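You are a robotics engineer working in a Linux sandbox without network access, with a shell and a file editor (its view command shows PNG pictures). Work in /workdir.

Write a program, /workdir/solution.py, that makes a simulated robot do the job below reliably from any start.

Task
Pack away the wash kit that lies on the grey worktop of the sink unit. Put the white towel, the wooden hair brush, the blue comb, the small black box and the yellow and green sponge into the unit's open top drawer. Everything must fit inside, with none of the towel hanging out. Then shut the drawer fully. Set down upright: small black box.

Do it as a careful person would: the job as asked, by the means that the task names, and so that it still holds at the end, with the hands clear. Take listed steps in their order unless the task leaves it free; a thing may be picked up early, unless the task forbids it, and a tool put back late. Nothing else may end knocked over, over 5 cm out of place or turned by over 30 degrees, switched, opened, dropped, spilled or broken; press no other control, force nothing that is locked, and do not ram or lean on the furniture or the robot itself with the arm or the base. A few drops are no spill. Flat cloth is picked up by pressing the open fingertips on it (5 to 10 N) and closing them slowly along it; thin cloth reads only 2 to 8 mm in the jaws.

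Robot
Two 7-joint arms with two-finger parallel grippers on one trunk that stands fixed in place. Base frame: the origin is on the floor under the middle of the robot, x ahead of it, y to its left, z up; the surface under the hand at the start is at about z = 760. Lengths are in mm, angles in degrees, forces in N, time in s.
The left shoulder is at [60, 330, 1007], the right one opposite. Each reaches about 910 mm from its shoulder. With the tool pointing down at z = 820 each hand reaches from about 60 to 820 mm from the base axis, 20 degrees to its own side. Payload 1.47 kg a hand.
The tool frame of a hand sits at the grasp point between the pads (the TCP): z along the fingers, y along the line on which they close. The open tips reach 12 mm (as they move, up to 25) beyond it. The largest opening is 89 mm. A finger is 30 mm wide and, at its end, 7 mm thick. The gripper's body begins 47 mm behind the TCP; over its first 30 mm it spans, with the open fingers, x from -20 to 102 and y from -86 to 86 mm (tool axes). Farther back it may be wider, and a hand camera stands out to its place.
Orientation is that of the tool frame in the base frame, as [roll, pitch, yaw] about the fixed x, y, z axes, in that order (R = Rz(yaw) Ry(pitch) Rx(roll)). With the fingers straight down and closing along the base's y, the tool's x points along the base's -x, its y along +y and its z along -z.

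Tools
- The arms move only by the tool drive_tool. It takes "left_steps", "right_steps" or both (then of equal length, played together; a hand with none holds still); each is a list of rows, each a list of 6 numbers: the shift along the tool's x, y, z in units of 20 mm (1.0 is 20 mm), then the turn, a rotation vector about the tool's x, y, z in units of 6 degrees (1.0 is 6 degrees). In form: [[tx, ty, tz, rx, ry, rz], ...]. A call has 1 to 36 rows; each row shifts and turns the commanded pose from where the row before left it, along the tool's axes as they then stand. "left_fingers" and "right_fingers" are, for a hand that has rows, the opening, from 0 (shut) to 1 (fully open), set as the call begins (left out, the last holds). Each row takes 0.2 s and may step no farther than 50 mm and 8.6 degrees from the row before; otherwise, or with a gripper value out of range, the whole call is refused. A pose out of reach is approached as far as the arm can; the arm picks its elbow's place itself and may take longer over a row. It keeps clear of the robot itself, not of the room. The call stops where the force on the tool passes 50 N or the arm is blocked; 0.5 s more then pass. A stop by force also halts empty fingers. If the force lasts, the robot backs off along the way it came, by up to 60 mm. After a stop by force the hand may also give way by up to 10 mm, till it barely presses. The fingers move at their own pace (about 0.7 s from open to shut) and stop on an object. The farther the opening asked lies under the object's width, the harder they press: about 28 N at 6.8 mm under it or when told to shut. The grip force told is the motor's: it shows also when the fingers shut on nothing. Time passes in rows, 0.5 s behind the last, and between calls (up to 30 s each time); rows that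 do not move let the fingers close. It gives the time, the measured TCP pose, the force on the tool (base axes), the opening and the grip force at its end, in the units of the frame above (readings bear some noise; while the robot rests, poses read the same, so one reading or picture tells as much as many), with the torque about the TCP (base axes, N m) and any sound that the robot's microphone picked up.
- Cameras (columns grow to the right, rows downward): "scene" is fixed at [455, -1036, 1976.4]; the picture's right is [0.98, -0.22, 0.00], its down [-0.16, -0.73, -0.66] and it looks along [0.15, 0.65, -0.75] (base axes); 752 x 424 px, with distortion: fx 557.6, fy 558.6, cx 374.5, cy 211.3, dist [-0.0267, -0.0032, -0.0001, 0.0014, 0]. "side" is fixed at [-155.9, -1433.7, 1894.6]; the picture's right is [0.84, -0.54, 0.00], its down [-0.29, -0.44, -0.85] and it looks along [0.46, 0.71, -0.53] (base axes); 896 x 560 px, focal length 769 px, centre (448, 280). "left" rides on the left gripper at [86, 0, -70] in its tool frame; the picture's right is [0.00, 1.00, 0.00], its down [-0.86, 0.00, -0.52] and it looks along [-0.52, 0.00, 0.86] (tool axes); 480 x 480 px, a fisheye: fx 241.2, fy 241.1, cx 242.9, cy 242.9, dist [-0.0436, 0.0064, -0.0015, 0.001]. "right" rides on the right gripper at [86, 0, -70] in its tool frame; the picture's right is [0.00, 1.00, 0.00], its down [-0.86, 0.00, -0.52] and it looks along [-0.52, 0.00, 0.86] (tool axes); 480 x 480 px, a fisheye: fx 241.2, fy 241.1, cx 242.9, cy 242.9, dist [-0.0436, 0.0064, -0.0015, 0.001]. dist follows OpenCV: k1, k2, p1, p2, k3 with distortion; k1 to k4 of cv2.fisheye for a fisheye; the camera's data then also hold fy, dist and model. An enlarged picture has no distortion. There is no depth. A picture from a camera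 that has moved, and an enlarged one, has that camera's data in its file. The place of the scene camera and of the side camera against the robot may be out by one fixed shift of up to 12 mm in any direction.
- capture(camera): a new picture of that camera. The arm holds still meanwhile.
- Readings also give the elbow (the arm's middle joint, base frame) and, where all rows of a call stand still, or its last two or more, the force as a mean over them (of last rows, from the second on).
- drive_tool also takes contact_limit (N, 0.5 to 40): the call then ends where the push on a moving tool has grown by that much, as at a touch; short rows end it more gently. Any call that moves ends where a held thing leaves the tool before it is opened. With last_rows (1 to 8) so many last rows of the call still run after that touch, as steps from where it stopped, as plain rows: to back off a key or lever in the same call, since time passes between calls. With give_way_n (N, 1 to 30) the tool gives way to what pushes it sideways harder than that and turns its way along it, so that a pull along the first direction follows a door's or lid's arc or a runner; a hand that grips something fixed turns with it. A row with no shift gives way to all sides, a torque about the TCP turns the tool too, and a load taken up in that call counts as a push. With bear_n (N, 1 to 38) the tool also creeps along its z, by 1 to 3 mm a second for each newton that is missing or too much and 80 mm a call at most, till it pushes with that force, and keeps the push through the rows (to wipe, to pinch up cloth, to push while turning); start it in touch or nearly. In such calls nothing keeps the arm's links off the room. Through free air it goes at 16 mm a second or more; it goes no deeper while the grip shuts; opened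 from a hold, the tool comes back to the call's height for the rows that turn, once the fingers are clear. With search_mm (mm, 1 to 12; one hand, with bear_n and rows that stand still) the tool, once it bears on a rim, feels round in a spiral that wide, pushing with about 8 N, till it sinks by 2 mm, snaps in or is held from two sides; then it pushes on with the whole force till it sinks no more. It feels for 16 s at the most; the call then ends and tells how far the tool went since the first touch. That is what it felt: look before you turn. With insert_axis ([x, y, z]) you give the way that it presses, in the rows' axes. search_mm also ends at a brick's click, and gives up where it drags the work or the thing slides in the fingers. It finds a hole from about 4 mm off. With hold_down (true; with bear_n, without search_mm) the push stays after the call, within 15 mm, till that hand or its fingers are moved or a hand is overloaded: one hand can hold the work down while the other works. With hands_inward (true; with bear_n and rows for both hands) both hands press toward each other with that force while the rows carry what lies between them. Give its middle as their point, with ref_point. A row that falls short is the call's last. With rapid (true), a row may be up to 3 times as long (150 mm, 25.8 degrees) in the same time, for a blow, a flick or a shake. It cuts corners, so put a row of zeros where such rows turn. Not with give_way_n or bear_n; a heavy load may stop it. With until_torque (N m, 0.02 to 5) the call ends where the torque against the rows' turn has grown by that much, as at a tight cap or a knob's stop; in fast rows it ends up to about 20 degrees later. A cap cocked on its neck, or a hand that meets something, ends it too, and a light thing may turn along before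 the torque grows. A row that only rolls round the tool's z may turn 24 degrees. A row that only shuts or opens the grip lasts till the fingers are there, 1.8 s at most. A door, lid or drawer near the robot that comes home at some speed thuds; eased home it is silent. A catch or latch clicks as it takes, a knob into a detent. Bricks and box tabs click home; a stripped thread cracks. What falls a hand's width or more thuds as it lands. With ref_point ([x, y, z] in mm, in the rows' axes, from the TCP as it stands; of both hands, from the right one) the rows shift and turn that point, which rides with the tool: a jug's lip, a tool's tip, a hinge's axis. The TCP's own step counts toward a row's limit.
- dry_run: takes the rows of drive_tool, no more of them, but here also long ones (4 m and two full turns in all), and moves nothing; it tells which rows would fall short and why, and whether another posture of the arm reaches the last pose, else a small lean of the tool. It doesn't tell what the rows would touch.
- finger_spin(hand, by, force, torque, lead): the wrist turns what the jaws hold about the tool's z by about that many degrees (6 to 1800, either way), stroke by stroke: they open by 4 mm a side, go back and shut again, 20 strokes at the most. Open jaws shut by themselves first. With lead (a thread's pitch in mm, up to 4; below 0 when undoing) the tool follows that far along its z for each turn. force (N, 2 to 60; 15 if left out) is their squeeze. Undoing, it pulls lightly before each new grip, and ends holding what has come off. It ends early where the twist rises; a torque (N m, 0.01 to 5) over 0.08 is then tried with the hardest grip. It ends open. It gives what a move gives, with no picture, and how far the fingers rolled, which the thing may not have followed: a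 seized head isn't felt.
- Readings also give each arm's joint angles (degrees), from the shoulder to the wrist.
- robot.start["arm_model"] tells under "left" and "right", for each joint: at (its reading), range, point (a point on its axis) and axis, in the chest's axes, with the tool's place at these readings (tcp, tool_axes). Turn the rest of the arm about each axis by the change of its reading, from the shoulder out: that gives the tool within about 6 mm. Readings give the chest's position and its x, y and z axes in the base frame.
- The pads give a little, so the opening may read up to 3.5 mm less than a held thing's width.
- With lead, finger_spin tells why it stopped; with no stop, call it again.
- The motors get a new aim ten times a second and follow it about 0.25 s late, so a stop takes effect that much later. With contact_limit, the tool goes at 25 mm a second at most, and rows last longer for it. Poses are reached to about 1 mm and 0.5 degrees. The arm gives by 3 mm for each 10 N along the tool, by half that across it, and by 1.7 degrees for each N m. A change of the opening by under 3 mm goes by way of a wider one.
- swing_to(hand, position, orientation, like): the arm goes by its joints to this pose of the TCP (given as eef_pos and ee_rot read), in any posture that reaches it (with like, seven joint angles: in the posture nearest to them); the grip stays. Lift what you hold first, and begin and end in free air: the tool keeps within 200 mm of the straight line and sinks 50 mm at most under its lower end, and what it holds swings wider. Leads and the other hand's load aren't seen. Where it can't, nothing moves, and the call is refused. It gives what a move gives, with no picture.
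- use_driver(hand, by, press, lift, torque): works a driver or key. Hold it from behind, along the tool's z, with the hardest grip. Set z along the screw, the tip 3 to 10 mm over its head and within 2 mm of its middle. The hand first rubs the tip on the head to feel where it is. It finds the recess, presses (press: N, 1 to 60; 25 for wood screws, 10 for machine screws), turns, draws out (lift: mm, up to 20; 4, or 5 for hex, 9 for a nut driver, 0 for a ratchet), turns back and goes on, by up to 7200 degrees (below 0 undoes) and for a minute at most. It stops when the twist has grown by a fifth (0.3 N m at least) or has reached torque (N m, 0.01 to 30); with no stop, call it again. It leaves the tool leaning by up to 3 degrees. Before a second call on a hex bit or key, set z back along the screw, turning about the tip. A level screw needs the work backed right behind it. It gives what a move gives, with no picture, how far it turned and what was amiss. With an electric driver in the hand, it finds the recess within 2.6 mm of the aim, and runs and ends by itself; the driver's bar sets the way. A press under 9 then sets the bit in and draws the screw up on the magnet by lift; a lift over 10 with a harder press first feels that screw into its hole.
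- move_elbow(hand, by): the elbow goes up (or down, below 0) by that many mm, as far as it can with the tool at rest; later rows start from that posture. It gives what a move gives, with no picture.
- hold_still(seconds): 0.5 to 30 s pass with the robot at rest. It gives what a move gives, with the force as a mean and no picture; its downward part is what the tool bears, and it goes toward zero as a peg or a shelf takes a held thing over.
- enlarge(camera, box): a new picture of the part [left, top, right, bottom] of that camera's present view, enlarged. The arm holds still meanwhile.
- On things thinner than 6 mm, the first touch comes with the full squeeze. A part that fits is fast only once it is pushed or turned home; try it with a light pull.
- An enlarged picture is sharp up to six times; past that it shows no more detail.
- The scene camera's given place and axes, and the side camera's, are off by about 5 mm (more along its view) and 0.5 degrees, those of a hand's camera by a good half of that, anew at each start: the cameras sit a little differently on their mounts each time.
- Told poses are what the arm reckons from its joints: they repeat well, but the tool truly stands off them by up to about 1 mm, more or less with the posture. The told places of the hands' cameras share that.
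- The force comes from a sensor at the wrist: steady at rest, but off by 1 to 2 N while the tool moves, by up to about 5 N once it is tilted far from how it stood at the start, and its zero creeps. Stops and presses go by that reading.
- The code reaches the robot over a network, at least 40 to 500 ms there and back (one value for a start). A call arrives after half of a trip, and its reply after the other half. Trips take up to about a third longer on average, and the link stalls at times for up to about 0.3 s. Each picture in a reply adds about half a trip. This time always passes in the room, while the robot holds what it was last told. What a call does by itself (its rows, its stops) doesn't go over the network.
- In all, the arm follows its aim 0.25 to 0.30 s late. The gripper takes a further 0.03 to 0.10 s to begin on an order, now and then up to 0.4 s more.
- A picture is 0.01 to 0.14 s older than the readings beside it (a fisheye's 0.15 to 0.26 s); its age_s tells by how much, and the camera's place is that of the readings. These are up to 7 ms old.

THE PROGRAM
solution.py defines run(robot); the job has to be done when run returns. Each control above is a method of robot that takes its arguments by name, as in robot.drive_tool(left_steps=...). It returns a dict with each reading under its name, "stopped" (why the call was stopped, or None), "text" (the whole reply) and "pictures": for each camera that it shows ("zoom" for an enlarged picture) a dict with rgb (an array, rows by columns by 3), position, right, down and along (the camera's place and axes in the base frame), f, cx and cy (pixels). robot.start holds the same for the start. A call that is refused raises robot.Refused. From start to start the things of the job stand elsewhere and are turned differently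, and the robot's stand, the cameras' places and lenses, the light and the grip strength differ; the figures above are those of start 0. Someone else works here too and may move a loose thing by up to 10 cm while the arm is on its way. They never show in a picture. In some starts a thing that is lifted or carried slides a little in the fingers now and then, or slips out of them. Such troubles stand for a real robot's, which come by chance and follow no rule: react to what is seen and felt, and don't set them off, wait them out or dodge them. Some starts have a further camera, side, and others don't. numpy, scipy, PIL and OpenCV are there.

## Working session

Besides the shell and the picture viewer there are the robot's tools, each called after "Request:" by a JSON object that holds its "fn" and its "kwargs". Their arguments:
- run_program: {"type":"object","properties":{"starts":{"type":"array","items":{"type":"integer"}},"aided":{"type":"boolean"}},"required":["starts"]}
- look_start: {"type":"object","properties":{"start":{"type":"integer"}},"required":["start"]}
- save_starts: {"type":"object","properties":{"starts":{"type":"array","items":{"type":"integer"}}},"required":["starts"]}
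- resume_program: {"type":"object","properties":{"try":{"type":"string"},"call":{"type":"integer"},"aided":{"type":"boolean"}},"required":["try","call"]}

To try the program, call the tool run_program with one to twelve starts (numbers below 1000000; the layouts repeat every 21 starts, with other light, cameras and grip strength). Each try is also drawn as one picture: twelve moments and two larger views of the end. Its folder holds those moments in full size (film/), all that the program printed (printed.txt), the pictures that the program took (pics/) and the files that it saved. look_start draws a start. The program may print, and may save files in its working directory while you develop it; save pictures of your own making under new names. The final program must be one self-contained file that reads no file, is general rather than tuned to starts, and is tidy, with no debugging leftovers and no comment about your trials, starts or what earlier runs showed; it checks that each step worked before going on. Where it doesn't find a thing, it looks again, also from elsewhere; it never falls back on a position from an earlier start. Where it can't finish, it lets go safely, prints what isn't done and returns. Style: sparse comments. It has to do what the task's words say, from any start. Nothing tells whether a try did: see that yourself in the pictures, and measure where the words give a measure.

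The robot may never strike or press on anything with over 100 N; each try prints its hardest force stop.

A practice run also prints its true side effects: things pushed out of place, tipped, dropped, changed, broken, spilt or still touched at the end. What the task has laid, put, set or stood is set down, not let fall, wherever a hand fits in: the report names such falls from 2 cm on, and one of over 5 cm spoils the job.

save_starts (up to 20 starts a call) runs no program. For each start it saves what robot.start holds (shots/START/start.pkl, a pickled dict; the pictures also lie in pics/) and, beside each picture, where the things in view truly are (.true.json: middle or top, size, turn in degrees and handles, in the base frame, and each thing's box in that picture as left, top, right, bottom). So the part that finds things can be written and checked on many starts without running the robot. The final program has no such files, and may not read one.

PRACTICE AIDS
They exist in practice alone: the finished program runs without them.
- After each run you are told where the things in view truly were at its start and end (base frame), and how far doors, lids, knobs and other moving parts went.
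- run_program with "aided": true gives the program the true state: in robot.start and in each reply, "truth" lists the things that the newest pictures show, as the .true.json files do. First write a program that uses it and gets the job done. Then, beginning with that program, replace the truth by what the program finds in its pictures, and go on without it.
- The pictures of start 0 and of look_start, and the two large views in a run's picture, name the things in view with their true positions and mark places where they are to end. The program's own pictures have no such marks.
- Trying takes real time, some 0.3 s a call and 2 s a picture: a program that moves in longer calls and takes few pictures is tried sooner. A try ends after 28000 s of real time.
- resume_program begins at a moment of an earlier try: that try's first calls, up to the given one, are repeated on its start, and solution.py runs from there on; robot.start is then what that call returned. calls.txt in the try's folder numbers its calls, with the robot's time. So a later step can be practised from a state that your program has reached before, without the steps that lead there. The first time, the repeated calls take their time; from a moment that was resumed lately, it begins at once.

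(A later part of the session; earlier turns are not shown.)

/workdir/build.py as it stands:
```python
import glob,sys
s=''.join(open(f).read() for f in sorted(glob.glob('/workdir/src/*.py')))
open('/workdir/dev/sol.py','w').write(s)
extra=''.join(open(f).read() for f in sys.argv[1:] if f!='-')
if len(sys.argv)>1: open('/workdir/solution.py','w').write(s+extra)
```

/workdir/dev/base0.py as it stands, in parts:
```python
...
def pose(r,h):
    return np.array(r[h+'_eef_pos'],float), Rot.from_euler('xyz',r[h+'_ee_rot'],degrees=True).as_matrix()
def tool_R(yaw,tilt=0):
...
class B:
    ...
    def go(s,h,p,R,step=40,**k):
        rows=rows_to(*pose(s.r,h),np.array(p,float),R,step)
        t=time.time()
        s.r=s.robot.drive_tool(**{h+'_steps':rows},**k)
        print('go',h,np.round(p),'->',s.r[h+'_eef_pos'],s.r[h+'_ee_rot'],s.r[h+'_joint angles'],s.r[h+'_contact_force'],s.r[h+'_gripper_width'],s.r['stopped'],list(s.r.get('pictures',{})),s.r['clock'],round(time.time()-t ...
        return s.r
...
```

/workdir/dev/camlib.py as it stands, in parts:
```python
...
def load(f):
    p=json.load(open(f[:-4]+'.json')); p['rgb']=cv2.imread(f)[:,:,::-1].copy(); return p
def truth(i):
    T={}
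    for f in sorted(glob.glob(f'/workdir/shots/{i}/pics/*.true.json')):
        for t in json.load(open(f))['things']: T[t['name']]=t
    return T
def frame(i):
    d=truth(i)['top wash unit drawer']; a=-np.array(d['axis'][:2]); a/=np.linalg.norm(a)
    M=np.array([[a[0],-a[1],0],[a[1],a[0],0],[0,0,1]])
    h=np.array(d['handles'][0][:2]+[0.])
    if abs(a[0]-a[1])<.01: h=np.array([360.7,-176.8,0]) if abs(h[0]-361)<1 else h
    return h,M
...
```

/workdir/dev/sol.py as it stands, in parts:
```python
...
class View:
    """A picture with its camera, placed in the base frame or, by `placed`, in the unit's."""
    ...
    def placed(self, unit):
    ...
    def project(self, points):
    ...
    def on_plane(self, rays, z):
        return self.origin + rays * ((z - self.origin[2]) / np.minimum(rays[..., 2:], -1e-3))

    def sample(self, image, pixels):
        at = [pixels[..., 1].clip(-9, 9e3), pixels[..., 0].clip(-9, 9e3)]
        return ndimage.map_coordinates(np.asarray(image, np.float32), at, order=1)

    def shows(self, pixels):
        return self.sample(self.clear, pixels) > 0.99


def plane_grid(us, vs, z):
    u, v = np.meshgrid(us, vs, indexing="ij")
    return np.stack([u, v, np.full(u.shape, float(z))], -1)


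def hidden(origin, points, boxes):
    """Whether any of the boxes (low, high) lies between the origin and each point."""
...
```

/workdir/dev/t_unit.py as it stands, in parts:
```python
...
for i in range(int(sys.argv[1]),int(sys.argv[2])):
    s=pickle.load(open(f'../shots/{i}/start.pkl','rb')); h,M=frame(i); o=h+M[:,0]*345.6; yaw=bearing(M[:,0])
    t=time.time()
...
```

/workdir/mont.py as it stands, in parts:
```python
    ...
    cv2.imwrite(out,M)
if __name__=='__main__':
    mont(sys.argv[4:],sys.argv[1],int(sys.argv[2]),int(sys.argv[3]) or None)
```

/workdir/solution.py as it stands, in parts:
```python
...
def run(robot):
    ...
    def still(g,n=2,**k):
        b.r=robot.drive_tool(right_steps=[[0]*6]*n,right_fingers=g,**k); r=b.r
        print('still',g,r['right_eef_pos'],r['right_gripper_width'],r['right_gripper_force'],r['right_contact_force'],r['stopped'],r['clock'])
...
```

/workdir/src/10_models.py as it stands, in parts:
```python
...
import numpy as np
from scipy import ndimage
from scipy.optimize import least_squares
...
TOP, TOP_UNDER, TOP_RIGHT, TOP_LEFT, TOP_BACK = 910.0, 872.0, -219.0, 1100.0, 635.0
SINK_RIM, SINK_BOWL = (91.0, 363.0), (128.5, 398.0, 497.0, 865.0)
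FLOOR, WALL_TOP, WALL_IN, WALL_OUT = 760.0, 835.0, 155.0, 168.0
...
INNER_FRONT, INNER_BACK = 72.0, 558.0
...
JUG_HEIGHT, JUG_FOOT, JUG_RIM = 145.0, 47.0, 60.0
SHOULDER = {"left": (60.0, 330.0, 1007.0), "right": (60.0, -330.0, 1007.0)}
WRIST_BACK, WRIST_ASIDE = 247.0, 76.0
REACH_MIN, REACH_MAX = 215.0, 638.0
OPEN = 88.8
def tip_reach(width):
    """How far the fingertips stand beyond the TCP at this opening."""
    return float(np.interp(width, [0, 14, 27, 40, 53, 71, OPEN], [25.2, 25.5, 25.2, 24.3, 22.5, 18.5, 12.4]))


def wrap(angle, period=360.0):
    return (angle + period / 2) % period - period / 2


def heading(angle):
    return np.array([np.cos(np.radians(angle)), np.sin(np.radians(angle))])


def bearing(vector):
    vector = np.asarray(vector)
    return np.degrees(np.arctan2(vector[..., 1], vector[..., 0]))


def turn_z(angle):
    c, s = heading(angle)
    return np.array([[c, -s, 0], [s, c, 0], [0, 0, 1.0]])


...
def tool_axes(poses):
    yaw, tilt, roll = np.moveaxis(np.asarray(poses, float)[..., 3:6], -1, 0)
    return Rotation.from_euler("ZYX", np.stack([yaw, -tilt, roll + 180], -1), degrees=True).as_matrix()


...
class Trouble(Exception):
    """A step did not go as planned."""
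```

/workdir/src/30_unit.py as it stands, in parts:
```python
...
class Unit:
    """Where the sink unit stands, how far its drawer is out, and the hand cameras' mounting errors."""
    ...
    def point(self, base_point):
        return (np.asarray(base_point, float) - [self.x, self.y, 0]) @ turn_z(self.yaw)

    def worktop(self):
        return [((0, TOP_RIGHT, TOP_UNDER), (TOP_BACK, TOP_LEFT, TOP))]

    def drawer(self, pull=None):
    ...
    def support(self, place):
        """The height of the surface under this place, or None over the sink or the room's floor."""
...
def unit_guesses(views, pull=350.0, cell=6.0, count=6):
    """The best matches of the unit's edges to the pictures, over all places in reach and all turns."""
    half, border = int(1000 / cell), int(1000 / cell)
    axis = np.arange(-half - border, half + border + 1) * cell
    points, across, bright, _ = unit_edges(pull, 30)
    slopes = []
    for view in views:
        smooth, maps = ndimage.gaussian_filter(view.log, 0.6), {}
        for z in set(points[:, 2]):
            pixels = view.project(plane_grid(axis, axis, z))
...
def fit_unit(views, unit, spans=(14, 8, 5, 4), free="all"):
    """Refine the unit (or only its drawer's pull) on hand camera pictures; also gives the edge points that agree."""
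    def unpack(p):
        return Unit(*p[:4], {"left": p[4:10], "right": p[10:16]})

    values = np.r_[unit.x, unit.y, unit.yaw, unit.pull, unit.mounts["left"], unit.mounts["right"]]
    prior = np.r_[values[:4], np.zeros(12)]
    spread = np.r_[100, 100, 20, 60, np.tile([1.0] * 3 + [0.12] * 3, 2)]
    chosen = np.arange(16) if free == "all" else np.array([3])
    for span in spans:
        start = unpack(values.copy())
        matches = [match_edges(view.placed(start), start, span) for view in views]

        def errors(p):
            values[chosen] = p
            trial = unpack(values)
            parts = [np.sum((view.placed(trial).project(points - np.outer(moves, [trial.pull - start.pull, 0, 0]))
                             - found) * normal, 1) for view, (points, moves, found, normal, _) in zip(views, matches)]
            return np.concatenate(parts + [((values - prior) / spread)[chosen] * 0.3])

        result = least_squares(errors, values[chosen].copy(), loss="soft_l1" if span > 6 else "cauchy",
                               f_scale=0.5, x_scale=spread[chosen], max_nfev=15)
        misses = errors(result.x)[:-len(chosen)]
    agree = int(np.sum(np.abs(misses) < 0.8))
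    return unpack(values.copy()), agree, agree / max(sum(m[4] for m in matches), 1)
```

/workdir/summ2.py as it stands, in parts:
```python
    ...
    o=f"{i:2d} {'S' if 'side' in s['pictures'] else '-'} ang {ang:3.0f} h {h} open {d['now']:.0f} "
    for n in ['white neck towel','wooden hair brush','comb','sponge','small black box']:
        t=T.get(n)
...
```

View /workdir/pics/a.png

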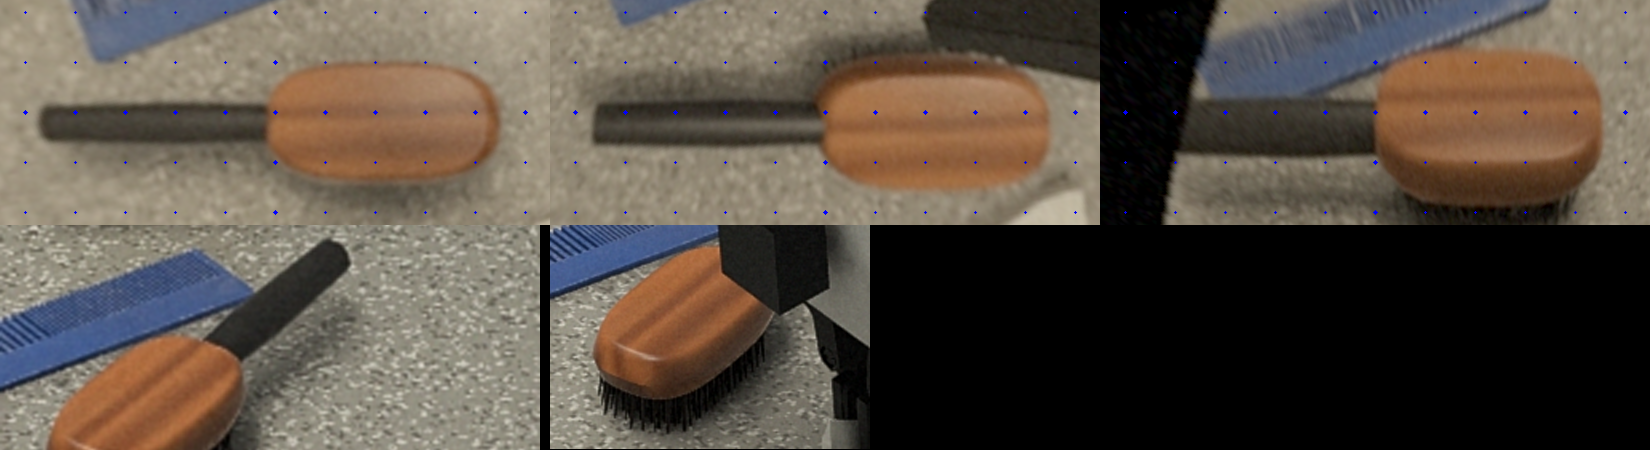

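View /workdir/pics/b.png

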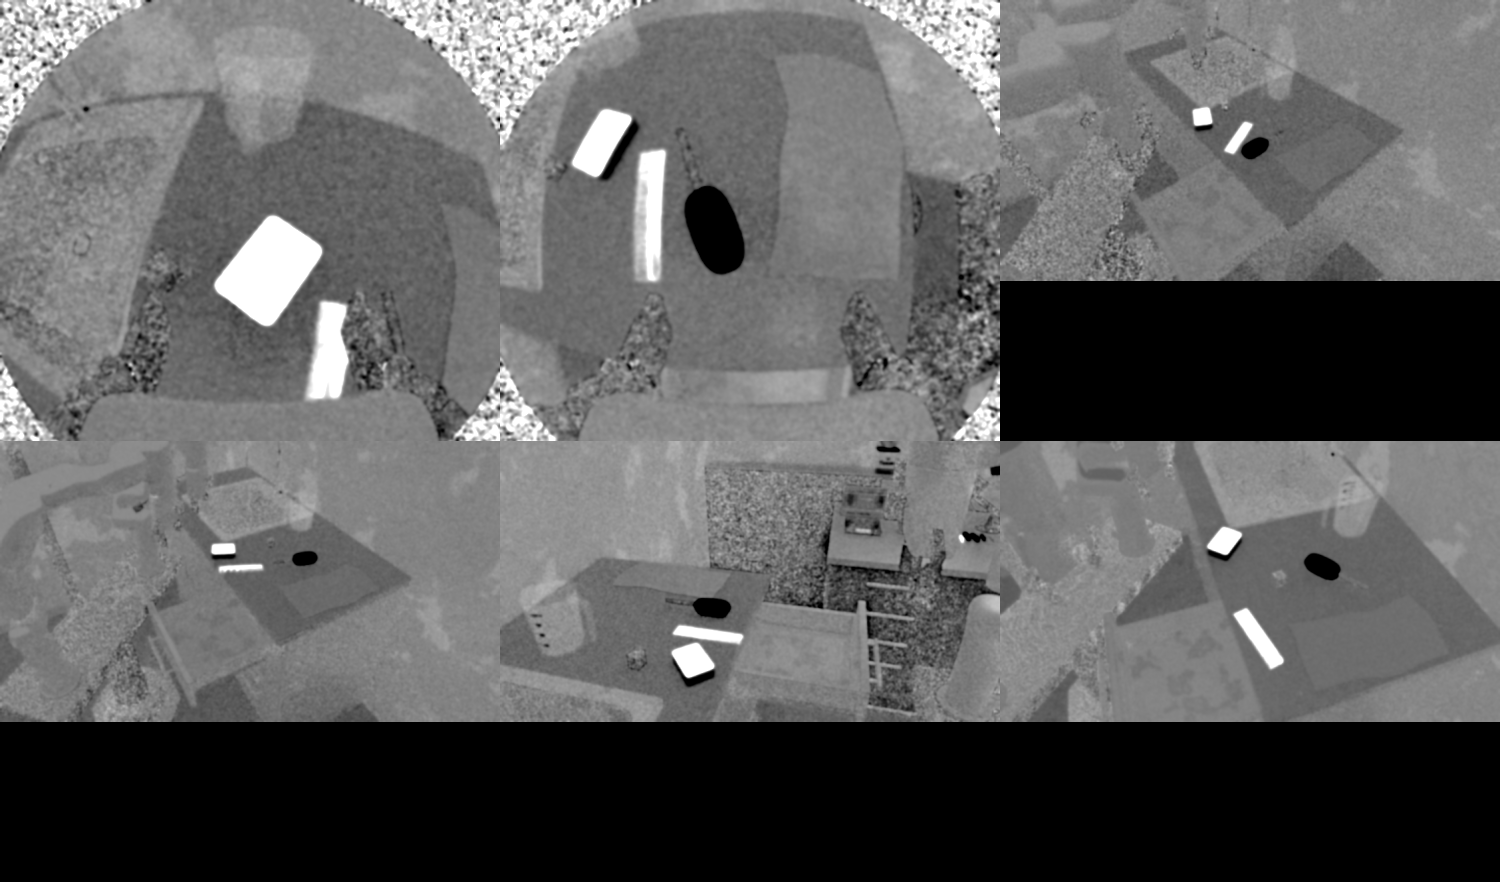

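```bash
cd /workdir/src && cat > 40_things.py <<'E'


SIZES = {"brush": (92.0, 49.0, 37.0), "comb": (175.0, 40.0, 4.0), "box": (34.0, 30.0, 40.0), "sponge": (90.0, 60.0, 32.0)}
ROUNDING = {"brush": 21.0, "comb": 2.0, "box": 1.0, "sponge": 8.0}
BRISTLES, HANDLE_LENGTH, HANDLE_WIDTH = 15.0, 92.0, 16.0


@dataclass
class Thing:
    """A rigid thing. For the brush, place and size are its head's, and the handle points against `yaw`."""
    name: str
    place: np.ndarray
    yaw: float
    base: float
    size: tuple
    error: float = 0.0

    @property
    def in_drawer(self):
        return self.base < TOP - 30

    @property
    def upright(self):
        return self.size[2] == SIZES[self.name][2]

    def moved(self, place, yaw, base):
        return Thing(self.name, np.array(place, float), yaw, base, self.size)

    def world(self, points):
        return points @ turn_z(self.yaw).T + [*self.place, self.base]

    def blocks(self):
        half = np.array(self.size) / 2
        blocks = [((0, 0, half[2]), half, min(ROUNDING[self.name], half[1]))]
        if self.name == "brush":
            blocks.append(((-half[0] - HANDLE_LENGTH / 2, 0, half[2]), (HANDLE_LENGTH / 2, HANDLE_WIDTH / 2, half[2]), 0))
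        return [(*self.world(np.array(centre)), *half, self.yaw, radius) for centre, half, radius in blocks]

    def rim(self, z, inset=0.0):
        """Points round the main part at this height, in the thing's own axes."""
        radius = min(ROUNDING[self.name], self.size[1] / 2)
        arcs = [(np.array(self.size[:2]) / 2 - radius) * np.sign(heading(q + 45)) + (radius - inset) * heading(q + a)
                for q in (0, 90, 180, 270) for a in (0, 22, 45, 68, 90)]
        return np.c_[arcs, np.full(len(arcs), z)]

    def coloured_part(self):
        if self.name == "brush":
            return np.vstack([self.rim(BRISTLES + 2), self.rim(self.size[2] - 6), self.rim(self.size[2], 6)])
        return np.vstack([self.rim(0), self.rim(self.size[2])])

    def footprint(self):
        """Points that cover the thing as seen from above, in its own axes."""
        half = np.array(self.size[:2]) / 2
        points = plane_grid(*[np.linspace(-h, h, int(h / 11) + 2) for h in half], 0).reshape(-1, 3)
        if self.name == "brush":
            handle = plane_grid(-half[0] - np.linspace(15, HANDLE_LENGTH, 5), [-HANDLE_WIDTH / 2, HANDLE_WIDTH / 2], 0)
            points = np.vstack([points, handle.reshape(-1, 3)])
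        return points


class Colours:
    """White-balanced colour ratios of a picture, and the pixels that look at the worktop or into the drawer."""

    def __init__(self, view, unit):
        self.view, self.unit = view, unit
        rgb = np.log(cv2.GaussianBlur(view.rgb, (0, 0), 0.7) + 6)
        self.bright = rgb.mean(2)
        self.rays = view.rays(np.stack(np.indices(view.log.shape)[::-1], -1))
        top, rim = view.on_plane(self.rays, TOP + 15), view.on_plane(self.rays, WALL_TOP)
        self.on_top = (top[..., 0] > -25) & (top[..., 0] < TOP_BACK) & (top[..., 1] > TOP_RIGHT - 25) & (top[..., 1] < 470)
        inside = (rim[..., 0] > INNER_FRONT - unit.pull - 25) & (top[..., 0] < 0) & (np.abs(rim[..., 1]) < WALL_OUT + 15)
        self.area = (self.on_top | inside) & view.clear
        grey = self.area & (self.bright > np.log(45))
        rgb -= np.median((rgb - self.bright[..., None])[grey], 0) if grey.any() else 0
        self.red, self.green, self.blue = np.moveaxis(rgb, -1, 0)
        self.tint = rgb.max(2) - rgb.min(2)

    def mask(self, name):
        red, green, blue = self.red, self.green, self.blue
        if name == "comb":
            mask = (blue - red > 0.24) & (blue - green > 0.1)
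        elif name == "brush":
            mask = (red - green > 0.22) & (red - blue > 0.36)
        elif name == "sponge":
            mask = (green - blue > 0.2) & (green - red > 0.2) | (green - blue > 0.4) & (red - green < 0.27)
        else:
            level = cv2.resize(np.uint8(np.exp(self.bright).clip(0, 255)), None, fx=0.25, fy=0.25)
            span = 2 * int(self.view.focal[0] / 14) + 1
            level = cv2.morphologyEx(cv2.medianBlur(level, 3), cv2.MORPH_CLOSE, np.ones((span, span), np.uint8))
            level = cv2.resize(cv2.blur(level, (5, 5)), self.view.size)
            mask = (np.exp(self.bright) < 0.47 * level) & (self.tint < 0.35)
        mask = np.uint8(mask & self.area & (self.bright > np.log(14) if name != "box" else True))
        if name == "box":
            return cv2.morphologyEx(mask, cv2.MORPH_OPEN, np.ones((3, 3), np.uint8))
        mask = cv2.morphologyEx(mask, cv2.MORPH_CLOSE, np.ones((5, 5), np.uint8))
        return cv2.morphologyEx(mask, cv2.MORPH_OPEN, np.ones((3, 3), np.uint8))

    def covered(self, thing, grow):
        mask = np.zeros(self.bright.shape, np.uint8)
        for u, v, z, *half, yaw, _ in thing.blocks():
            half = np.array(half) + grow
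            points = plane_grid(np.linspace(-1, 1, 5), [-1, 1], 0).reshape(-1, 3)
            points = np.vstack([points + [0, 0, 1], points - [0, 0, 1]]) * half @ turn_z(yaw).T + [u, v, z]
            cv2.fillConvexPoly(mask, cv2.convexHull(np.int32(self.view.project(points).clip(-9e3, 9e3))), 1)
        return mask > 0

    def find(self, name, others=()):
        """The best fit of the thing's shape to a blob of its colour, or None."""
        mask = self.mask(name)
        for other in others:
            if name == "box" and other.name == "brush":
                mask[self.covered(other, 3)] = 0
        cut = cv2.dilate(np.uint8(~self.area), np.ones((5, 5), np.uint8), borderValue=1) > 0
        contours = cv2.findContours(mask, cv2.RETR_EXTERNAL, cv2.CHAIN_APPROX_NONE)[0]
        fits = [self._fit(name, c[:, 0], cut) for c in sorted(contours, key=cv2.contourArea)[-8:] if len(c) > 12]
        return min((fit for fit in fits if fit and fit.error < 6), key=lambda fit: fit.error, default=None)

    def _fit(self, name, outline, cut):
        view, size = self.view, SIZES[name]
        rays = self.rays[outline[:, 1], outline[:, 0]]
        is_cut = cut[outline[:, 1], outline[:, 0]]
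        ahead = rays.mean(0) / np.linalg.norm(rays.mean(0))
        base = TOP if view.on_plane(ahead, TOP + size[2] / 2)[0] > -12 else FLOOR
        middle = view.on_plane(ahead, base + size[2] / 2)
        distance = np.linalg.norm(middle - view.origin)
        side = np.cross(ahead, view.axes[1])
        side /= np.linalg.norm(side)
        plane = np.array([side, np.cross(ahead, side)])
        ways = np.array([heading(a) for a in range(0, 360, 10)])

        def flat(vectors):
            return vectors @ plane.T / (vectors @ ahead)[:, None] * distance

        seen = flat(rays)
        area = cv2.contourArea(np.float32(seen))
        usual = size[0] * size[1] * -ahead[2] + size[2] * np.sqrt(size[0] * size[1] * (1 - ahead[2] ** 2))
        if not 0.25 * usual < area < 1.9 * usual or ahead[2] > -0.4:
            return None
        extent = seen @ ways.T
        open_ended = ((extent > extent.max(0) - 1.0) & is_cut[:, None]).mean(0) > 0.3 * (extent > extent.max(0) - 1.0).mean(0)
        extent = extent.max(0)
        (_, _, angle), best = cv2.minAreaRect(np.float32(view.on_plane(rays, middle[2])[:, :2])), None
        pixel = distance / view.focal[0]
        for shape in resting_shapes(name):
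            thing = Thing(name, middle[:2], 0.0, base, shape)
            points = thing.coloured_part()

            def misses(p):
                world = points @ turn_z(p[2]).T + [p[0], p[1], base + p[4]]
                miss = (flat(world - view.origin) @ ways.T).max(0) + p[3] - extent
                return np.r_[np.where(open_ended, np.minimum(miss, 0), miss), p[3] / pixel, p[4] / (0.2 if base == TOP else 4),
                             (p[:2] - middle[:2]) / 200]

            for yaw in (angle, angle + 90) + ((angle + 45,) if name == "box" else ()):
                fit = least_squares(misses, [*middle[:2], yaw, 0, 0], loss="soft_l1", max_nfev=25)
                error = np.sqrt(np.mean(fit.fun[:len(ways)] ** 2)) + 0.6 * pixel + 4 * open_ended.mean()
                error += 0.15 * (shape[2] != size[2]) + 0.3 * abs(fit.x[3])
                if best is None or error < best.error:
                    best = Thing(name, fit.x[:2], fit.x[2], base + max(fit.x[4], 0), shape, error)
        if self.unit.support(best.place) != base and not (base == FLOOR and best.place[0] > -5):
            return None
        if name == "brush":
            self._aim_handle(best)
        return best

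    def _aim_handle(self, brush):
        """Turn the brush so that its dark handle lies behind the head."""
        along = -brush.size[0] / 2 - np.linspace(10, HANDLE_LENGTH - 8, 14)
        strips = plane_grid(along, [-17, -3, 0, 3, 17], brush.size[2] - 8)
        scores = {}
        for yaw in brush.yaw + np.r_[np.arange(-14, 15), np.arange(166, 195)]:
            pixels = self.view.project(brush.moved(brush.place, yaw, brush.base).world(strips))
            light = self.view.sample(self.bright, pixels)
            dark = (light[:, [0, 4]].mean(1) - light[:, 1:4].mean(1)) * self.view.shows(pixels).all(1)
            scores[yaw] = dark.clip(-0.3, 1.2).mean()
        yaw = max(scores, key=scores.get)
        if scores[yaw] > 0.15:
            brush.yaw = yaw
        else:
            brush.error += 2.5


def resting_shapes(name):
    a, b, c = SIZES[name]
    return {"box": [(a, b, c), (c, a, b), (c, b, a)], "sponge": [(a, b, c), (a, c, b)]}.get(name, [(a, b, c)])


def find_jug(scenes):
    """The clear jug shows as a faint green cone against the worktop and the wall."""
    grid = plane_grid(np.arange(60, TOP_BACK - 45, 8.0), np.arange(TOP_RIGHT + 50, 400, 8.0), TOP)
    total = np.zeros(grid.shape[:2])
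    for scene in scenes:
        view = scene.view
        green = cv2.GaussianBlur(scene.green - scene.red, (0, 0), 1.2)
        usable = view.clear & (scene.tint < 0.16) & (scene.bright > np.log(45))
        usable = ndimage.binary_erosion(usable, iterations=3)
        towards = view.origin - grid
        for height, angle in [(h, a) for h in (10, 35, 60, 85, 110, 135) for a in (-90, 90)] + [(0, a) for a in (-45, 0, 45)]:
            way = np.radians(bearing(towards) + angle)
            way = np.stack([np.cos(way), np.sin(way), 0 * way], -1)
            radius = np.interp(height, [0, JUG_HEIGHT], [JUG_FOOT, JUG_RIM])
            inner, outer = (view.project(grid + [0, 0, height] + way * (radius + d)) for d in (-13, 13))
            step = (view.sample(green, inner) - view.sample(green, outer)).clip(-0.05, 0.05)
            total += step * (view.sample(usable, inner) > 0.99) * (view.sample(usable, outer) > 0.99) / 15
    total = ndimage.gaussian_filter(total, 1)
    best = np.unravel_index(np.argmax(total), total.shape)
    return grid[best][:2], total[best]
E
cat > 45_cloth.py <<'E'


def towel_on_worktop(scene, cell=3.0):
    """Points of the worktop that the towel covers: a bright patch once soft shadows and sheen are taken out."""
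    view = scene.view
    grid = plane_grid(np.arange(8, TOP_BACK - 25, cell), np.arange(TOP_RIGHT + 5, SINK_RIM[1] - 5, cell), TOP + 3)
    pixels = view.project(grid)
    shown = view.shows(pixels)
    if shown.mean() < 0.1:
        return np.zeros((0, 2))
    nearest = ndimage.distance_transform_edt(~shown, return_distances=False, return_indices=True)
    light = ndimage.median_filter(view.sample(scene.bright, pixels)[tuple(nearest)], 5)
    slopes = [np.diff(light, axis=k, append=np.take(light, [-1], k)) for k in (0, 1)]
    sharp = np.hypot(*[ndimage.gaussian_filter(s, 1.0) for s in slopes]) > 0.025
    sharp = ndimage.binary_dilation(sharp, iterations=1)
    source = sum(np.diff(s * sharp, axis=k, prepend=0) for k, s in enumerate(slopes))
    waves = [2 * np.cos(np.pi * np.arange(n) / n) - 2 for n in light.shape]
    albedo = fft.idctn(fft.dctn(source) / (waves[0][:, None] + waves[1] - 1e-5))
    albedo -= np.percentile(albedo[shown], 40)
    mask = ndimage.binary_opening((albedo > 0.15) & shown & (view.sample(scene.tint, pixels) < 0.15), iterations=2)
    labels, count = ndimage.label(ndimage.binary_fill_holes(ndimage.binary_closing(mask, iterations=2)))
    if not count:
        return np.zeros((0, 2))
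    patch = labels == 1 + np.argmax(np.bincount(labels.ravel())[1:])
    return grid[patch][:, :2] if patch.sum() * cell ** 2 > 2500 else np.zeros((0, 2))


def towel_in_drawer(scene, cell=1.5):
    """Points of the drawer's floor that the towel covers: the floor itself shows no sharp lines."""
    view, unit = scene.view, scene.unit
    grid = plane_grid(np.arange(INNER_FRONT - unit.pull + 7, 60, cell), np.arange(-WALL_IN + 7, WALL_IN - 6, cell), FLOOR + 2)
    pixels = view.project(grid)
    shown = view.shows(pixels) & ~hidden(view.origin, grid, unit.worktop() + unit.drawer())
    shown = ndimage.binary_erosion(shown, iterations=6, border_value=1)
    light = view.sample(ndimage.gaussian_filter(view.log, 0.6), pixels)
    slope = np.array([ndimage.gaussian_filter(light, 1.2, order=order) for order in ((1, 0), (0, 1))])
    slope = np.hypot(*[s - ndimage.median_filter(s, 13) for s in slope])
    if not shown.any():
        return np.zeros((0, 2))
    noise = np.percentile(slope[shown], 30)
    labels, count = ndimage.label((slope > max(4 * noise, 0.004)) & shown, np.ones((3, 3)))
    strong = ndimage.sum(slope > max(6 * noise, 0.008), labels, np.arange(count + 1)) >= 10
    lines = strong[labels] & (labels > 0)
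    if lines.sum() < 60:
        return np.zeros((0, 2))
    patch = np.zeros(lines.shape, np.uint8)
    cv2.fillConvexPoly(patch, cv2.convexHull(np.int32(np.argwhere(lines)[:, ::-1])), 1)
    return grid[::3, ::3][patch[::3, ::3] > 0][:, :2]
E
cat > 50_arms.py <<'E'


def hand_spheres(width):
    """The gripper as spheres (x, y, z, radius) in tool axes: the fingers, and all the rest."""
    tip, half = tip_reach(width), width / 2
    knuckle = np.array([np.interp(width, [0, 30, 58, OPEN], values) for values in ([45, 60, 70, 79], [-42, -46, -54, -68])])
    fingers, rest = [], []
    for side in (-1, 1):
        fingers += [(x, side * (half + 3.5), tip - d, 3.5) for x in (-12.5, 0, 12.5) for d in (3.5, 12, 21, 30, 39)]
        fingers += [(0, side * (half + 6), tip - d, 7.5) for d in (14, 22, 30)]
        joint = np.array([half + 7, tip - 45])
        for y, z in [*np.linspace(joint, knuckle, 4), *np.linspace(knuckle, (48, -88), 3)[1:]]:
            rest.append((0, side * y, z, 10))
        rest += [(side * 7, y, -58, 11) for y in (-40, 40)]
        for z, depth in ((-57, 15), (-75, 17), (-95, 20), (-118, 23), (-142, 26)):
            rest += [(side * depth, y, z, 11) for y in (-41, -20, 0, 20, 41)]
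    rest += [(0, y, z, 25) for y in (-27, 27) for z in (-85, -110, -135)]
    rest += [(-47, y, z, 10) for y in (-9, 9) for z in (-90, -101, -112)]
    rest += [(93, 0, -82, 19), (70, 0, -101, 8), (52, 0, -113, 8)]
    rest += [(0, 0, z, 42) for z in (-165, -200, -235, -265)] + [(0, 0, -165, 57)]
    return np.array(fingers), np.array(rest)


def block(low, high):
    return (*np.add(low, high) / 2, *np.subtract(high, low) / 2, 0, 0)


def gaps(points, blocks):
    """Distance from each point to the nearest block (centre, half size, yaw, rounding of its upright edges)."""
    nearest = np.full(points.shape[:-1], 500.0)
    for u, v, z, a, b, c, yaw, radius in blocks:
        local = np.abs((points - [u, v, z]) @ turn_z(yaw)) - [a - radius, b - radius, c]
        x, y, up = np.moveaxis(local, -1, 0)
        flat = np.hypot(np.maximum(x, 0), np.maximum(y, 0)) + np.minimum(np.maximum(x, y), 0) - radius
        nearest = np.minimum(nearest, np.hypot(np.maximum(flat, 0), np.maximum(up, 0)) + np.minimum(np.maximum(flat, up), 0))
    return nearest


def in_space(poses, points):
    poses = np.atleast_2d(poses)
    return poses[:, None, :3] + np.einsum("nij,kj->nki", tool_axes(poses), points[:, :3])


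def between(start, end, step, turn):
    """Evenly spaced poses after `start`, up to `end`."""
    change = np.subtract(end, start)
    count = int(max(np.linalg.norm(change[:3]) / step, np.linalg.norm(change[3:]) / turn)) + 1
    return start + np.outer(np.arange(1, count + 1) / count, change)


def along(waypoints, step=18.0, turn=8.0):
    return np.vstack([between(a, b, step, turn) for a, b in zip(waypoints, waypoints[1:])])


def rows_for(poses):
    axes = tool_axes(poses)
    shifts = np.einsum("nji,nj->ni", axes[:-1], np.diff(poses[:, :3], axis=0))
    turns = Rotation.from_matrix(np.swapaxes(axes[:-1], 1, 2) @ axes[1:]).as_rotvec(degrees=True)
    return np.c_[shifts / 20, turns / 6].tolist()


class Arms:
    """The robot's arms and hand cameras, addressed in the unit's frame."""

    def __init__(self, robot):
        self.robot, self.reading = robot, robot.start
        self.unit, self.aim = None, {}

    def set_unit(self, unit):
        self.unit = unit
        self.aim = {hand: self.measured(hand) for hand in SHOULDER}

    def shoulder(self, hand):
        return self.unit.point(SHOULDER[hand])

    def azimuth(self, hand, place):
        return wrap(bearing(np.asarray(place)[..., :2] - self.shoulder(hand)[:2]) + self.unit.yaw) - self.unit.yaw

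    def unwound(self, hand, poses):
        """The same poses with the yaw that twists the wrist least."""
        poses = np.array(poses, float)
        azimuth = self.azimuth(hand, poses)
        poses[..., 3] = azimuth + wrap(poses[..., 3] - azimuth)
        return poses

    def measured(self, hand):
        roll, pitch, yaw = self.reading[hand + "_ee_rot"]
        place = self.unit.point(self.reading[hand + "_eef_pos"])
        twist = self.reading[hand + "_joint angles"][6] * (1 if hand == "left" else -1)
        near = self.azimuth(hand, place) + twist
        return np.r_[place, near + wrap(yaw - self.unit.yaw - near), -pitch, wrap(roll - 180)]

    def width(self, hand):
        return self.reading[hand + "_gripper_width"]

    def force(self, hand):
        return np.array(self.reading[hand + "_contact_force"]) @ turn_z(self.unit.yaw)

    def wrist(self, hand, poses):
        poses = np.atleast_2d(poses)
        down = tool_axes(poses)[..., 2]
        behind = poses[:, :3] - WRIST_BACK * down
        inward = self.shoulder(hand) - behind
        inward -= down * np.sum(inward * down, 1)[:, None]
        inward /= np.linalg.norm(inward, axis=1)[:, None] + 1e-9
        return behind + WRIST_ASIDE * inward, inward, np.cross(inward, down)

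    def stretch(self, hand, poses):
        return np.linalg.norm(self.wrist(hand, poses)[0] - self.shoulder(hand), axis=1)

    def reaches(self, hand, poses, slack=0.0):
        poses = np.atleast_2d(poses)
        stretch, twist = self.stretch(hand, poses), np.abs(poses[:, 3] - self.azimuth(hand, poses))
        return (stretch > REACH_MIN - 4 * slack) & (stretch < REACH_MAX + slack) & (twist < 135 + 12 * slack)

    def forearm(self, hand, poses):
        """Spheres round the wrist and the forearm, with the elbow up."""
        wrist, inward, aside = self.wrist(hand, poses)
        back = self.shoulder(hand) - wrist
        span = np.linalg.norm(back, axis=1)[:, None]
        back /= span
        up = [0, 0, 1] - back * back[:, 2:]
        up /= np.linalg.norm(up, axis=1)[:, None] + 1e-9
        cosine = ((span ** 2 + 351 ** 2 - 298 ** 2) / (2 * span * 351)).clip(0, 1)
        way = back * cosine + 0.7 * up * np.sqrt(1 - cosine ** 2)
        return np.stack([wrist - 38 * inward, wrist + 40 * aside, wrist - 40 * aside]
                        + [wrist + d * way for d in (0, 70, 140, 210, 280)], 1), 50.0

    def drive(self, hand, rows, width=None, **options):
        if width is not None:
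            options[hand + "_fingers"] = float(np.clip(width / OPEN, 0, 1))
        self.reading = self.robot.drive_tool(**{hand + "_steps": rows}, **options)
        return self.reading["stopped"]

    def move(self, hand, waypoints, step=42.0, width=None, **options):
        """Go through the waypoints with a short rest at each; gives the reason for a stop, or None."""
        poses = [self.aim[hand]]
        for waypoint in waypoints:
            poses += [*between(poses[-1], waypoint, step, 7.5), np.array(waypoint, float)]
        stopped = None
        for first in range(0, len(poses) - 1, 36):
            stopped = self.drive(hand, rows_for(np.array(poses[first:first + 37])), width, **options)
            width = None
            if stopped:
                break
        now = self.measured(hand)
        now[3] = poses[-1][3] + wrap(now[3] - poses[-1][3]) if not stopped else now[3]
        arrived = not stopped and np.all(np.abs(now - poses[-1]) < [2.5, 2.5, 2.5, 1.2, 1.2, 1.2])
        self.aim[hand] = poses[-1] if arrived else now
        return stopped

    def go(self, hand, waypoints, **options):
        """A move through free air, which has to arrive."""
        for _ in range(2):
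            stopped = self.move(hand, waypoints, **options)
            miss = np.abs(self.aim[hand] - waypoints[-1])
            if stopped or miss.max() > 25:
                raise Trouble(stopped or "the arm fell short")
            if not miss.any():
                return
            waypoints, options = waypoints[-1:], {}

    def fingers(self, hand, width, rows=1, **options):
        stopped = self.drive(hand, [[0.0] * 6] * rows, width, **options)
        if options:
            self.aim[hand] = self.measured(hand)
        return stopped

    def feasible(self, hand, waypoints):
        poses = np.vstack([self.aim[hand], along([self.aim[hand], *waypoints], 400, 30)])
        try:
            return "short" not in self.robot.dry_run(**{hand + "_steps": rows_for(poses)})["text"]
        except self.robot.Refused:
            return False

    def picture(self, camera, box=None):
        reply = self.robot.capture(camera=camera) if box is None else self.robot.enlarge(camera=camera, box=box)
        picture = reply["pictures"][camera if box is None else "zoom"]
        return View(picture, camera, self.width(camera)) if camera in SHOULDER else View(picture)
E
sed -i 's/^from scipy import ndimage/from scipy import fft, ndimage/' 10_models.py; sed -i 's/np.tile(\[1.0\] \* 3 + \[0.12\] \* 3, 2)/np.tile([1.0] * 3 + [0.15] * 3, 2)/' 30_unit.py
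cd ..; python3 build.py; cat > dev/t_things.py <<'E'
from sol import *
import pickle,time,sys
from camlib import frame,truth,load
sys.path.append('..'); from mont import mont
NAMES={'brush':'wooden hair brush','comb':'comb','box':'small black box','sponge':'sponge'}
def true_thing(T,n,unit):
    t=T[NAMES[n]]; c=unit.point(t['centre'])
    if n=='sponge':
        k=np.array(t['corners'])[:,:2]; e=max((k[1]-k[0],k[2]-k[1]),key=np.linalg.norm); y=bearing(e)
    else: y=t['yaw']+(90 if n=='box' else 0)
    y-=unit.yaw
    return c[:2]+(45.5*heading(y) if n=='brush' else 0),y
def true_unit(i):
    h,M=frame(i); o=h+M[:,0]*345.6; return Unit(o[0],o[1],bearing(M[:,0]),350)
if __name__=='__main__':
  ims=[]
  for i in range(int(sys.argv[1]),int(sys.argv[2])):
    s=pickle.load(open(f'../shots/{i}/start.pkl','rb')); U=true_unit(i); T=truth(i); S=[]
    for c,p in s['pictures'].items():
        t=time.time(); sc=Colours(View(p,c if c in SHOULDER else None).placed(U),U); S.append(sc); F=[]; o=f'{i} {c:5s}'
        for n in NAMES:
            f=sc.find(n,F); P,y=true_thing(T,n,U)
            if f: F.append(f); o+=' | %s %3.0f %3.0f y%4.0f e%.1f%s'%(n,*(f.place-P),wrap(f.yaw-y,360 if n=='brush' else 180),f.error,' ' if f.upright else '!')
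            else: o+=f' | {n} '+'-'*19
        w=towel_on_worktop(sc); print(o,'| towel',len(w)*9//1000,np.round(w.mean(0)) if len(w) else '')
    print('   jug',find_jug(S),find_jug(S[:1]))
E
cd dev; python3 t_things.py 0 8
```

```text
0 scene | brush  -5   3 y  -3 e3.3  | comb  -7  -2 y   0 e3.8  | box  -7  -1 y  17 e4.0  | sponge  -7  -1 y   3 e3.0  | towel 58 [ 291. -115.]
0 right | brush ------------------- | comb  -8  -3 y  -2 e5.2  | box -246 -132 y  18 e5.8  | sponge ------------------- | towel 4 [150. -74.]
0 left  | brush ------------------- | comb ------------------- | box ------------------- | sponge ------------------- | towel 8 [ 169. -154.]
0 side  | brush   3  14 y  -2 e3.2  | comb  -0  12 y   0 e3.0  | box ------------------- | sponge  -1   8 y   5 e5.4  | towel 59 [ 300. -104.]
   jug (array([532., 263.]), np.float64(0.029066423516689564)) (array([124., 399.]), np.float64(0.015484694039489252))
1 scene | brush  -3  -6 y   2 e3.1  | comb  -4  -7 y   1 e3.4  | box ------------------- | sponge  -3  -8 y   0 e2.1  | towel 57 [ 298. -120.]
1 right | brush ------------------- | comb  -6  -4 y  -0 e4.1  | box -337 -31 y  43 e5.3! | sponge ------------------- | towel 11 [172. -95.]
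1 left  | brush ------------------- | comb  -6   2 y   1 e4.7  | box ------------------- | sponge  -9   5 y   1 e3.5  | towel 3 [145. -55.]
1 side  | brush   4 -13 y   2 e3.4  | comb   8 -14 y   1 e3.8  | box  10  -8 y  30 e3.1! | sponge   6 -15 y   1 e3.5  | towel 56 [ 302. -122.]
   jug (array([556., 255.]), np.float64(0.0432400864370209)) (array([548., 255.]), np.float64(0.016710258594898518))
2 scene | brush   3   0 y  -3 e2.9  | comb  -1   0 y   0 e3.2  | box ------------------- | sponge ------------------- | towel 57 [ 298. -115.]
2 right | brush ------------------- | comb ------------------- | box  -5  -3 y  -3 e4.0! | sponge ------------------- | towel 0 
2 left  | brush ------------------- | comb  -6   7 y  -1 e4.4  | box ------------------- | sponge  -2   3 y   3 e4.6  | towel 0 
2 side  | brush  18  11 y  -2 e3.1  | comb  11  11 y   1 e2.5  | box ------------------- | sponge ------------------- | towel 59 [ 314. -106.]
   jug (array([556., 263.]), np.float64(0.039870705002523904)) (array([548., 263.]), np.float64(0.020716071063397984))
3 scene | brush  -5   3 y   3 e2.8  | comb  -4   1 y  -0 e3.9  | box  -3   2 y   5 e3.2  | sponge  -4   0 y   2 e3.8  | towel 57 [ 293. -114.]
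3 right | brush ------------------- | comb ------------------- | box ------------------- | sponge ------------------- | towel 0 
3 left  | brush  -6   4 y  -0 e3.0  | comb  -3   2 y  -0 e4.2  | box  -1   7 y   8 e5.3  | sponge ------------------- | towel 56 [ 294. -114.]
3 side  | brush  -4   4 y   2 e2.9  | comb  -5   3 y  -0 e2.7  | box  -6   2 y  -0 e1.9  | sponge  -8   0 y   2 e6.0  | towel 58 [ 298. -113.]
   jug (array([500., 255.]), np.float64(0.028784339797241716)) (array([500., 255.]), np.float64(0.01540054164057027))
4 scene | brush   0  25 y   1 e3.8  | comb  -3  20 y   1 e3.5  | box  -4  23 y   2 e3.3  | sponge  -6  21 y  -0 e3.3  | towel 59 [298. -95.]
4 right | brush ------------------- | comb ------------------- | box -13  -5 y  -1 e4.2  | sponge -12  -5 y   4 e4.0  | towel 8 [159. -98.]
4 left  | brush ------------------- | comb  -2   0 y   0 e3.0  | box ------------------- | sponge  -6  -2 y   1 e4.3  | towel 0 
4 side  | brush  18  34 y   0 e3.6  | comb  10  29 y  -0 e2.6  | box  17  36 y   9 e3.0! | sponge  11  30 y  -2 e3.3  | towel 60 [312. -86.]
   jug (array([524., 287.]), np.float64(0.0344152828033769)) (array([508., 287.]), np.float64(0.015940783078316152))
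5 scene | brush  -1   3 y  -5 e2.8  | comb  -8   1 y   1 e4.1  | box   3   8 y -86 e2.3! | sponge ------------------- | towel 57 [ 296. -110.]
5 right | brush  -2  -4 y  -2 e4.5  | comb ------------------- | box   3  -5 y -12 e4.7! | sponge  -6   3 y   2 e4.2  | towel 6 [ 172. -159.]
5 left  | brush ------------------- | comb -11   4 y   0 e3.8  | box  -6  -2 y  76 e5.6  | sponge  -8   1 y   1 e2.0  | towel 14 [173. -85.]
5 side  | brush   1   8 y  -3 e2.1  | comb   3   7 y  -2 e2.2  | box   2   7 y   0 e1.9  | sponge ------------------- | towel 59 [ 302. -106.]
   jug (array([436., 263.]), np.float64(0.055908710590995225)) (array([436., 271.]), np.float64(0.01739960258959366))
6 scene | brush   2   4 y   2 e3.1  | comb   1  -2 y  -0 e3.5  | box  -2  -2 y  -8 e3.6  | sponge   1  -6 y   2 e4.1  | towel 57 [ 300. -112.]
6 right | brush ------------------- | comb   1  -2 y  -1 e5.0  | box -364  62 y  66 e5.5  | sponge  -4  -1 y  -6 e5.0  | towel 0 
6 left  | brush ------------------- | comb  -6   2 y  -0 e2.8  | box ------------------- | sponge  -9   0 y   1 e3.4  | towel 0 
6 side  | brush  -3   6 y   2 e3.2  | comb  -2   2 y   1 e4.3  | box  -2   2 y  -5 e3.2  | sponge  -1   6 y   0 e2.9  | towel 58 [ 297. -112.]
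   jug (array([428., 255.]), np.float64(0.0491977164795458)) (array([428., 255.]), np.float64(0.021954370741393593))
7 scene | brush   5   7 y   3 e3.1  | comb   5   8 y   1 e3.8  | box   9  10 y  80 e3.4! | sponge   4   4 y  -0 e3.8  | towel 57 [ 304. -108.]
7 right | brush ------------------- | comb  -3  -0 y   0 e4.9  | box  -5  -3 y  -4 e3.6  | sponge  -3  -1 y   0 e2.2  | towel 11 [170. -98.]
7 left  | brush ------------------- | comb  -3  -2 y  -1 e2.7  | box ------------------- | sponge  -4  -1 y   0 e1.5  | towel 3 [150. -58.]
7 side  | brush   4   3 y   3 e2.7  | comb   7   7 y   1 e3.6  | box  11   6 y -84 e3.0! | sponge   7  -1 y  -4 e4.5  | towel 57 [ 304. -110.]
   jug (array([476., 303.]), np.float64(0.051533619972422826)) (array([476., 311.]), np.float64(0.016673963319302553))
```

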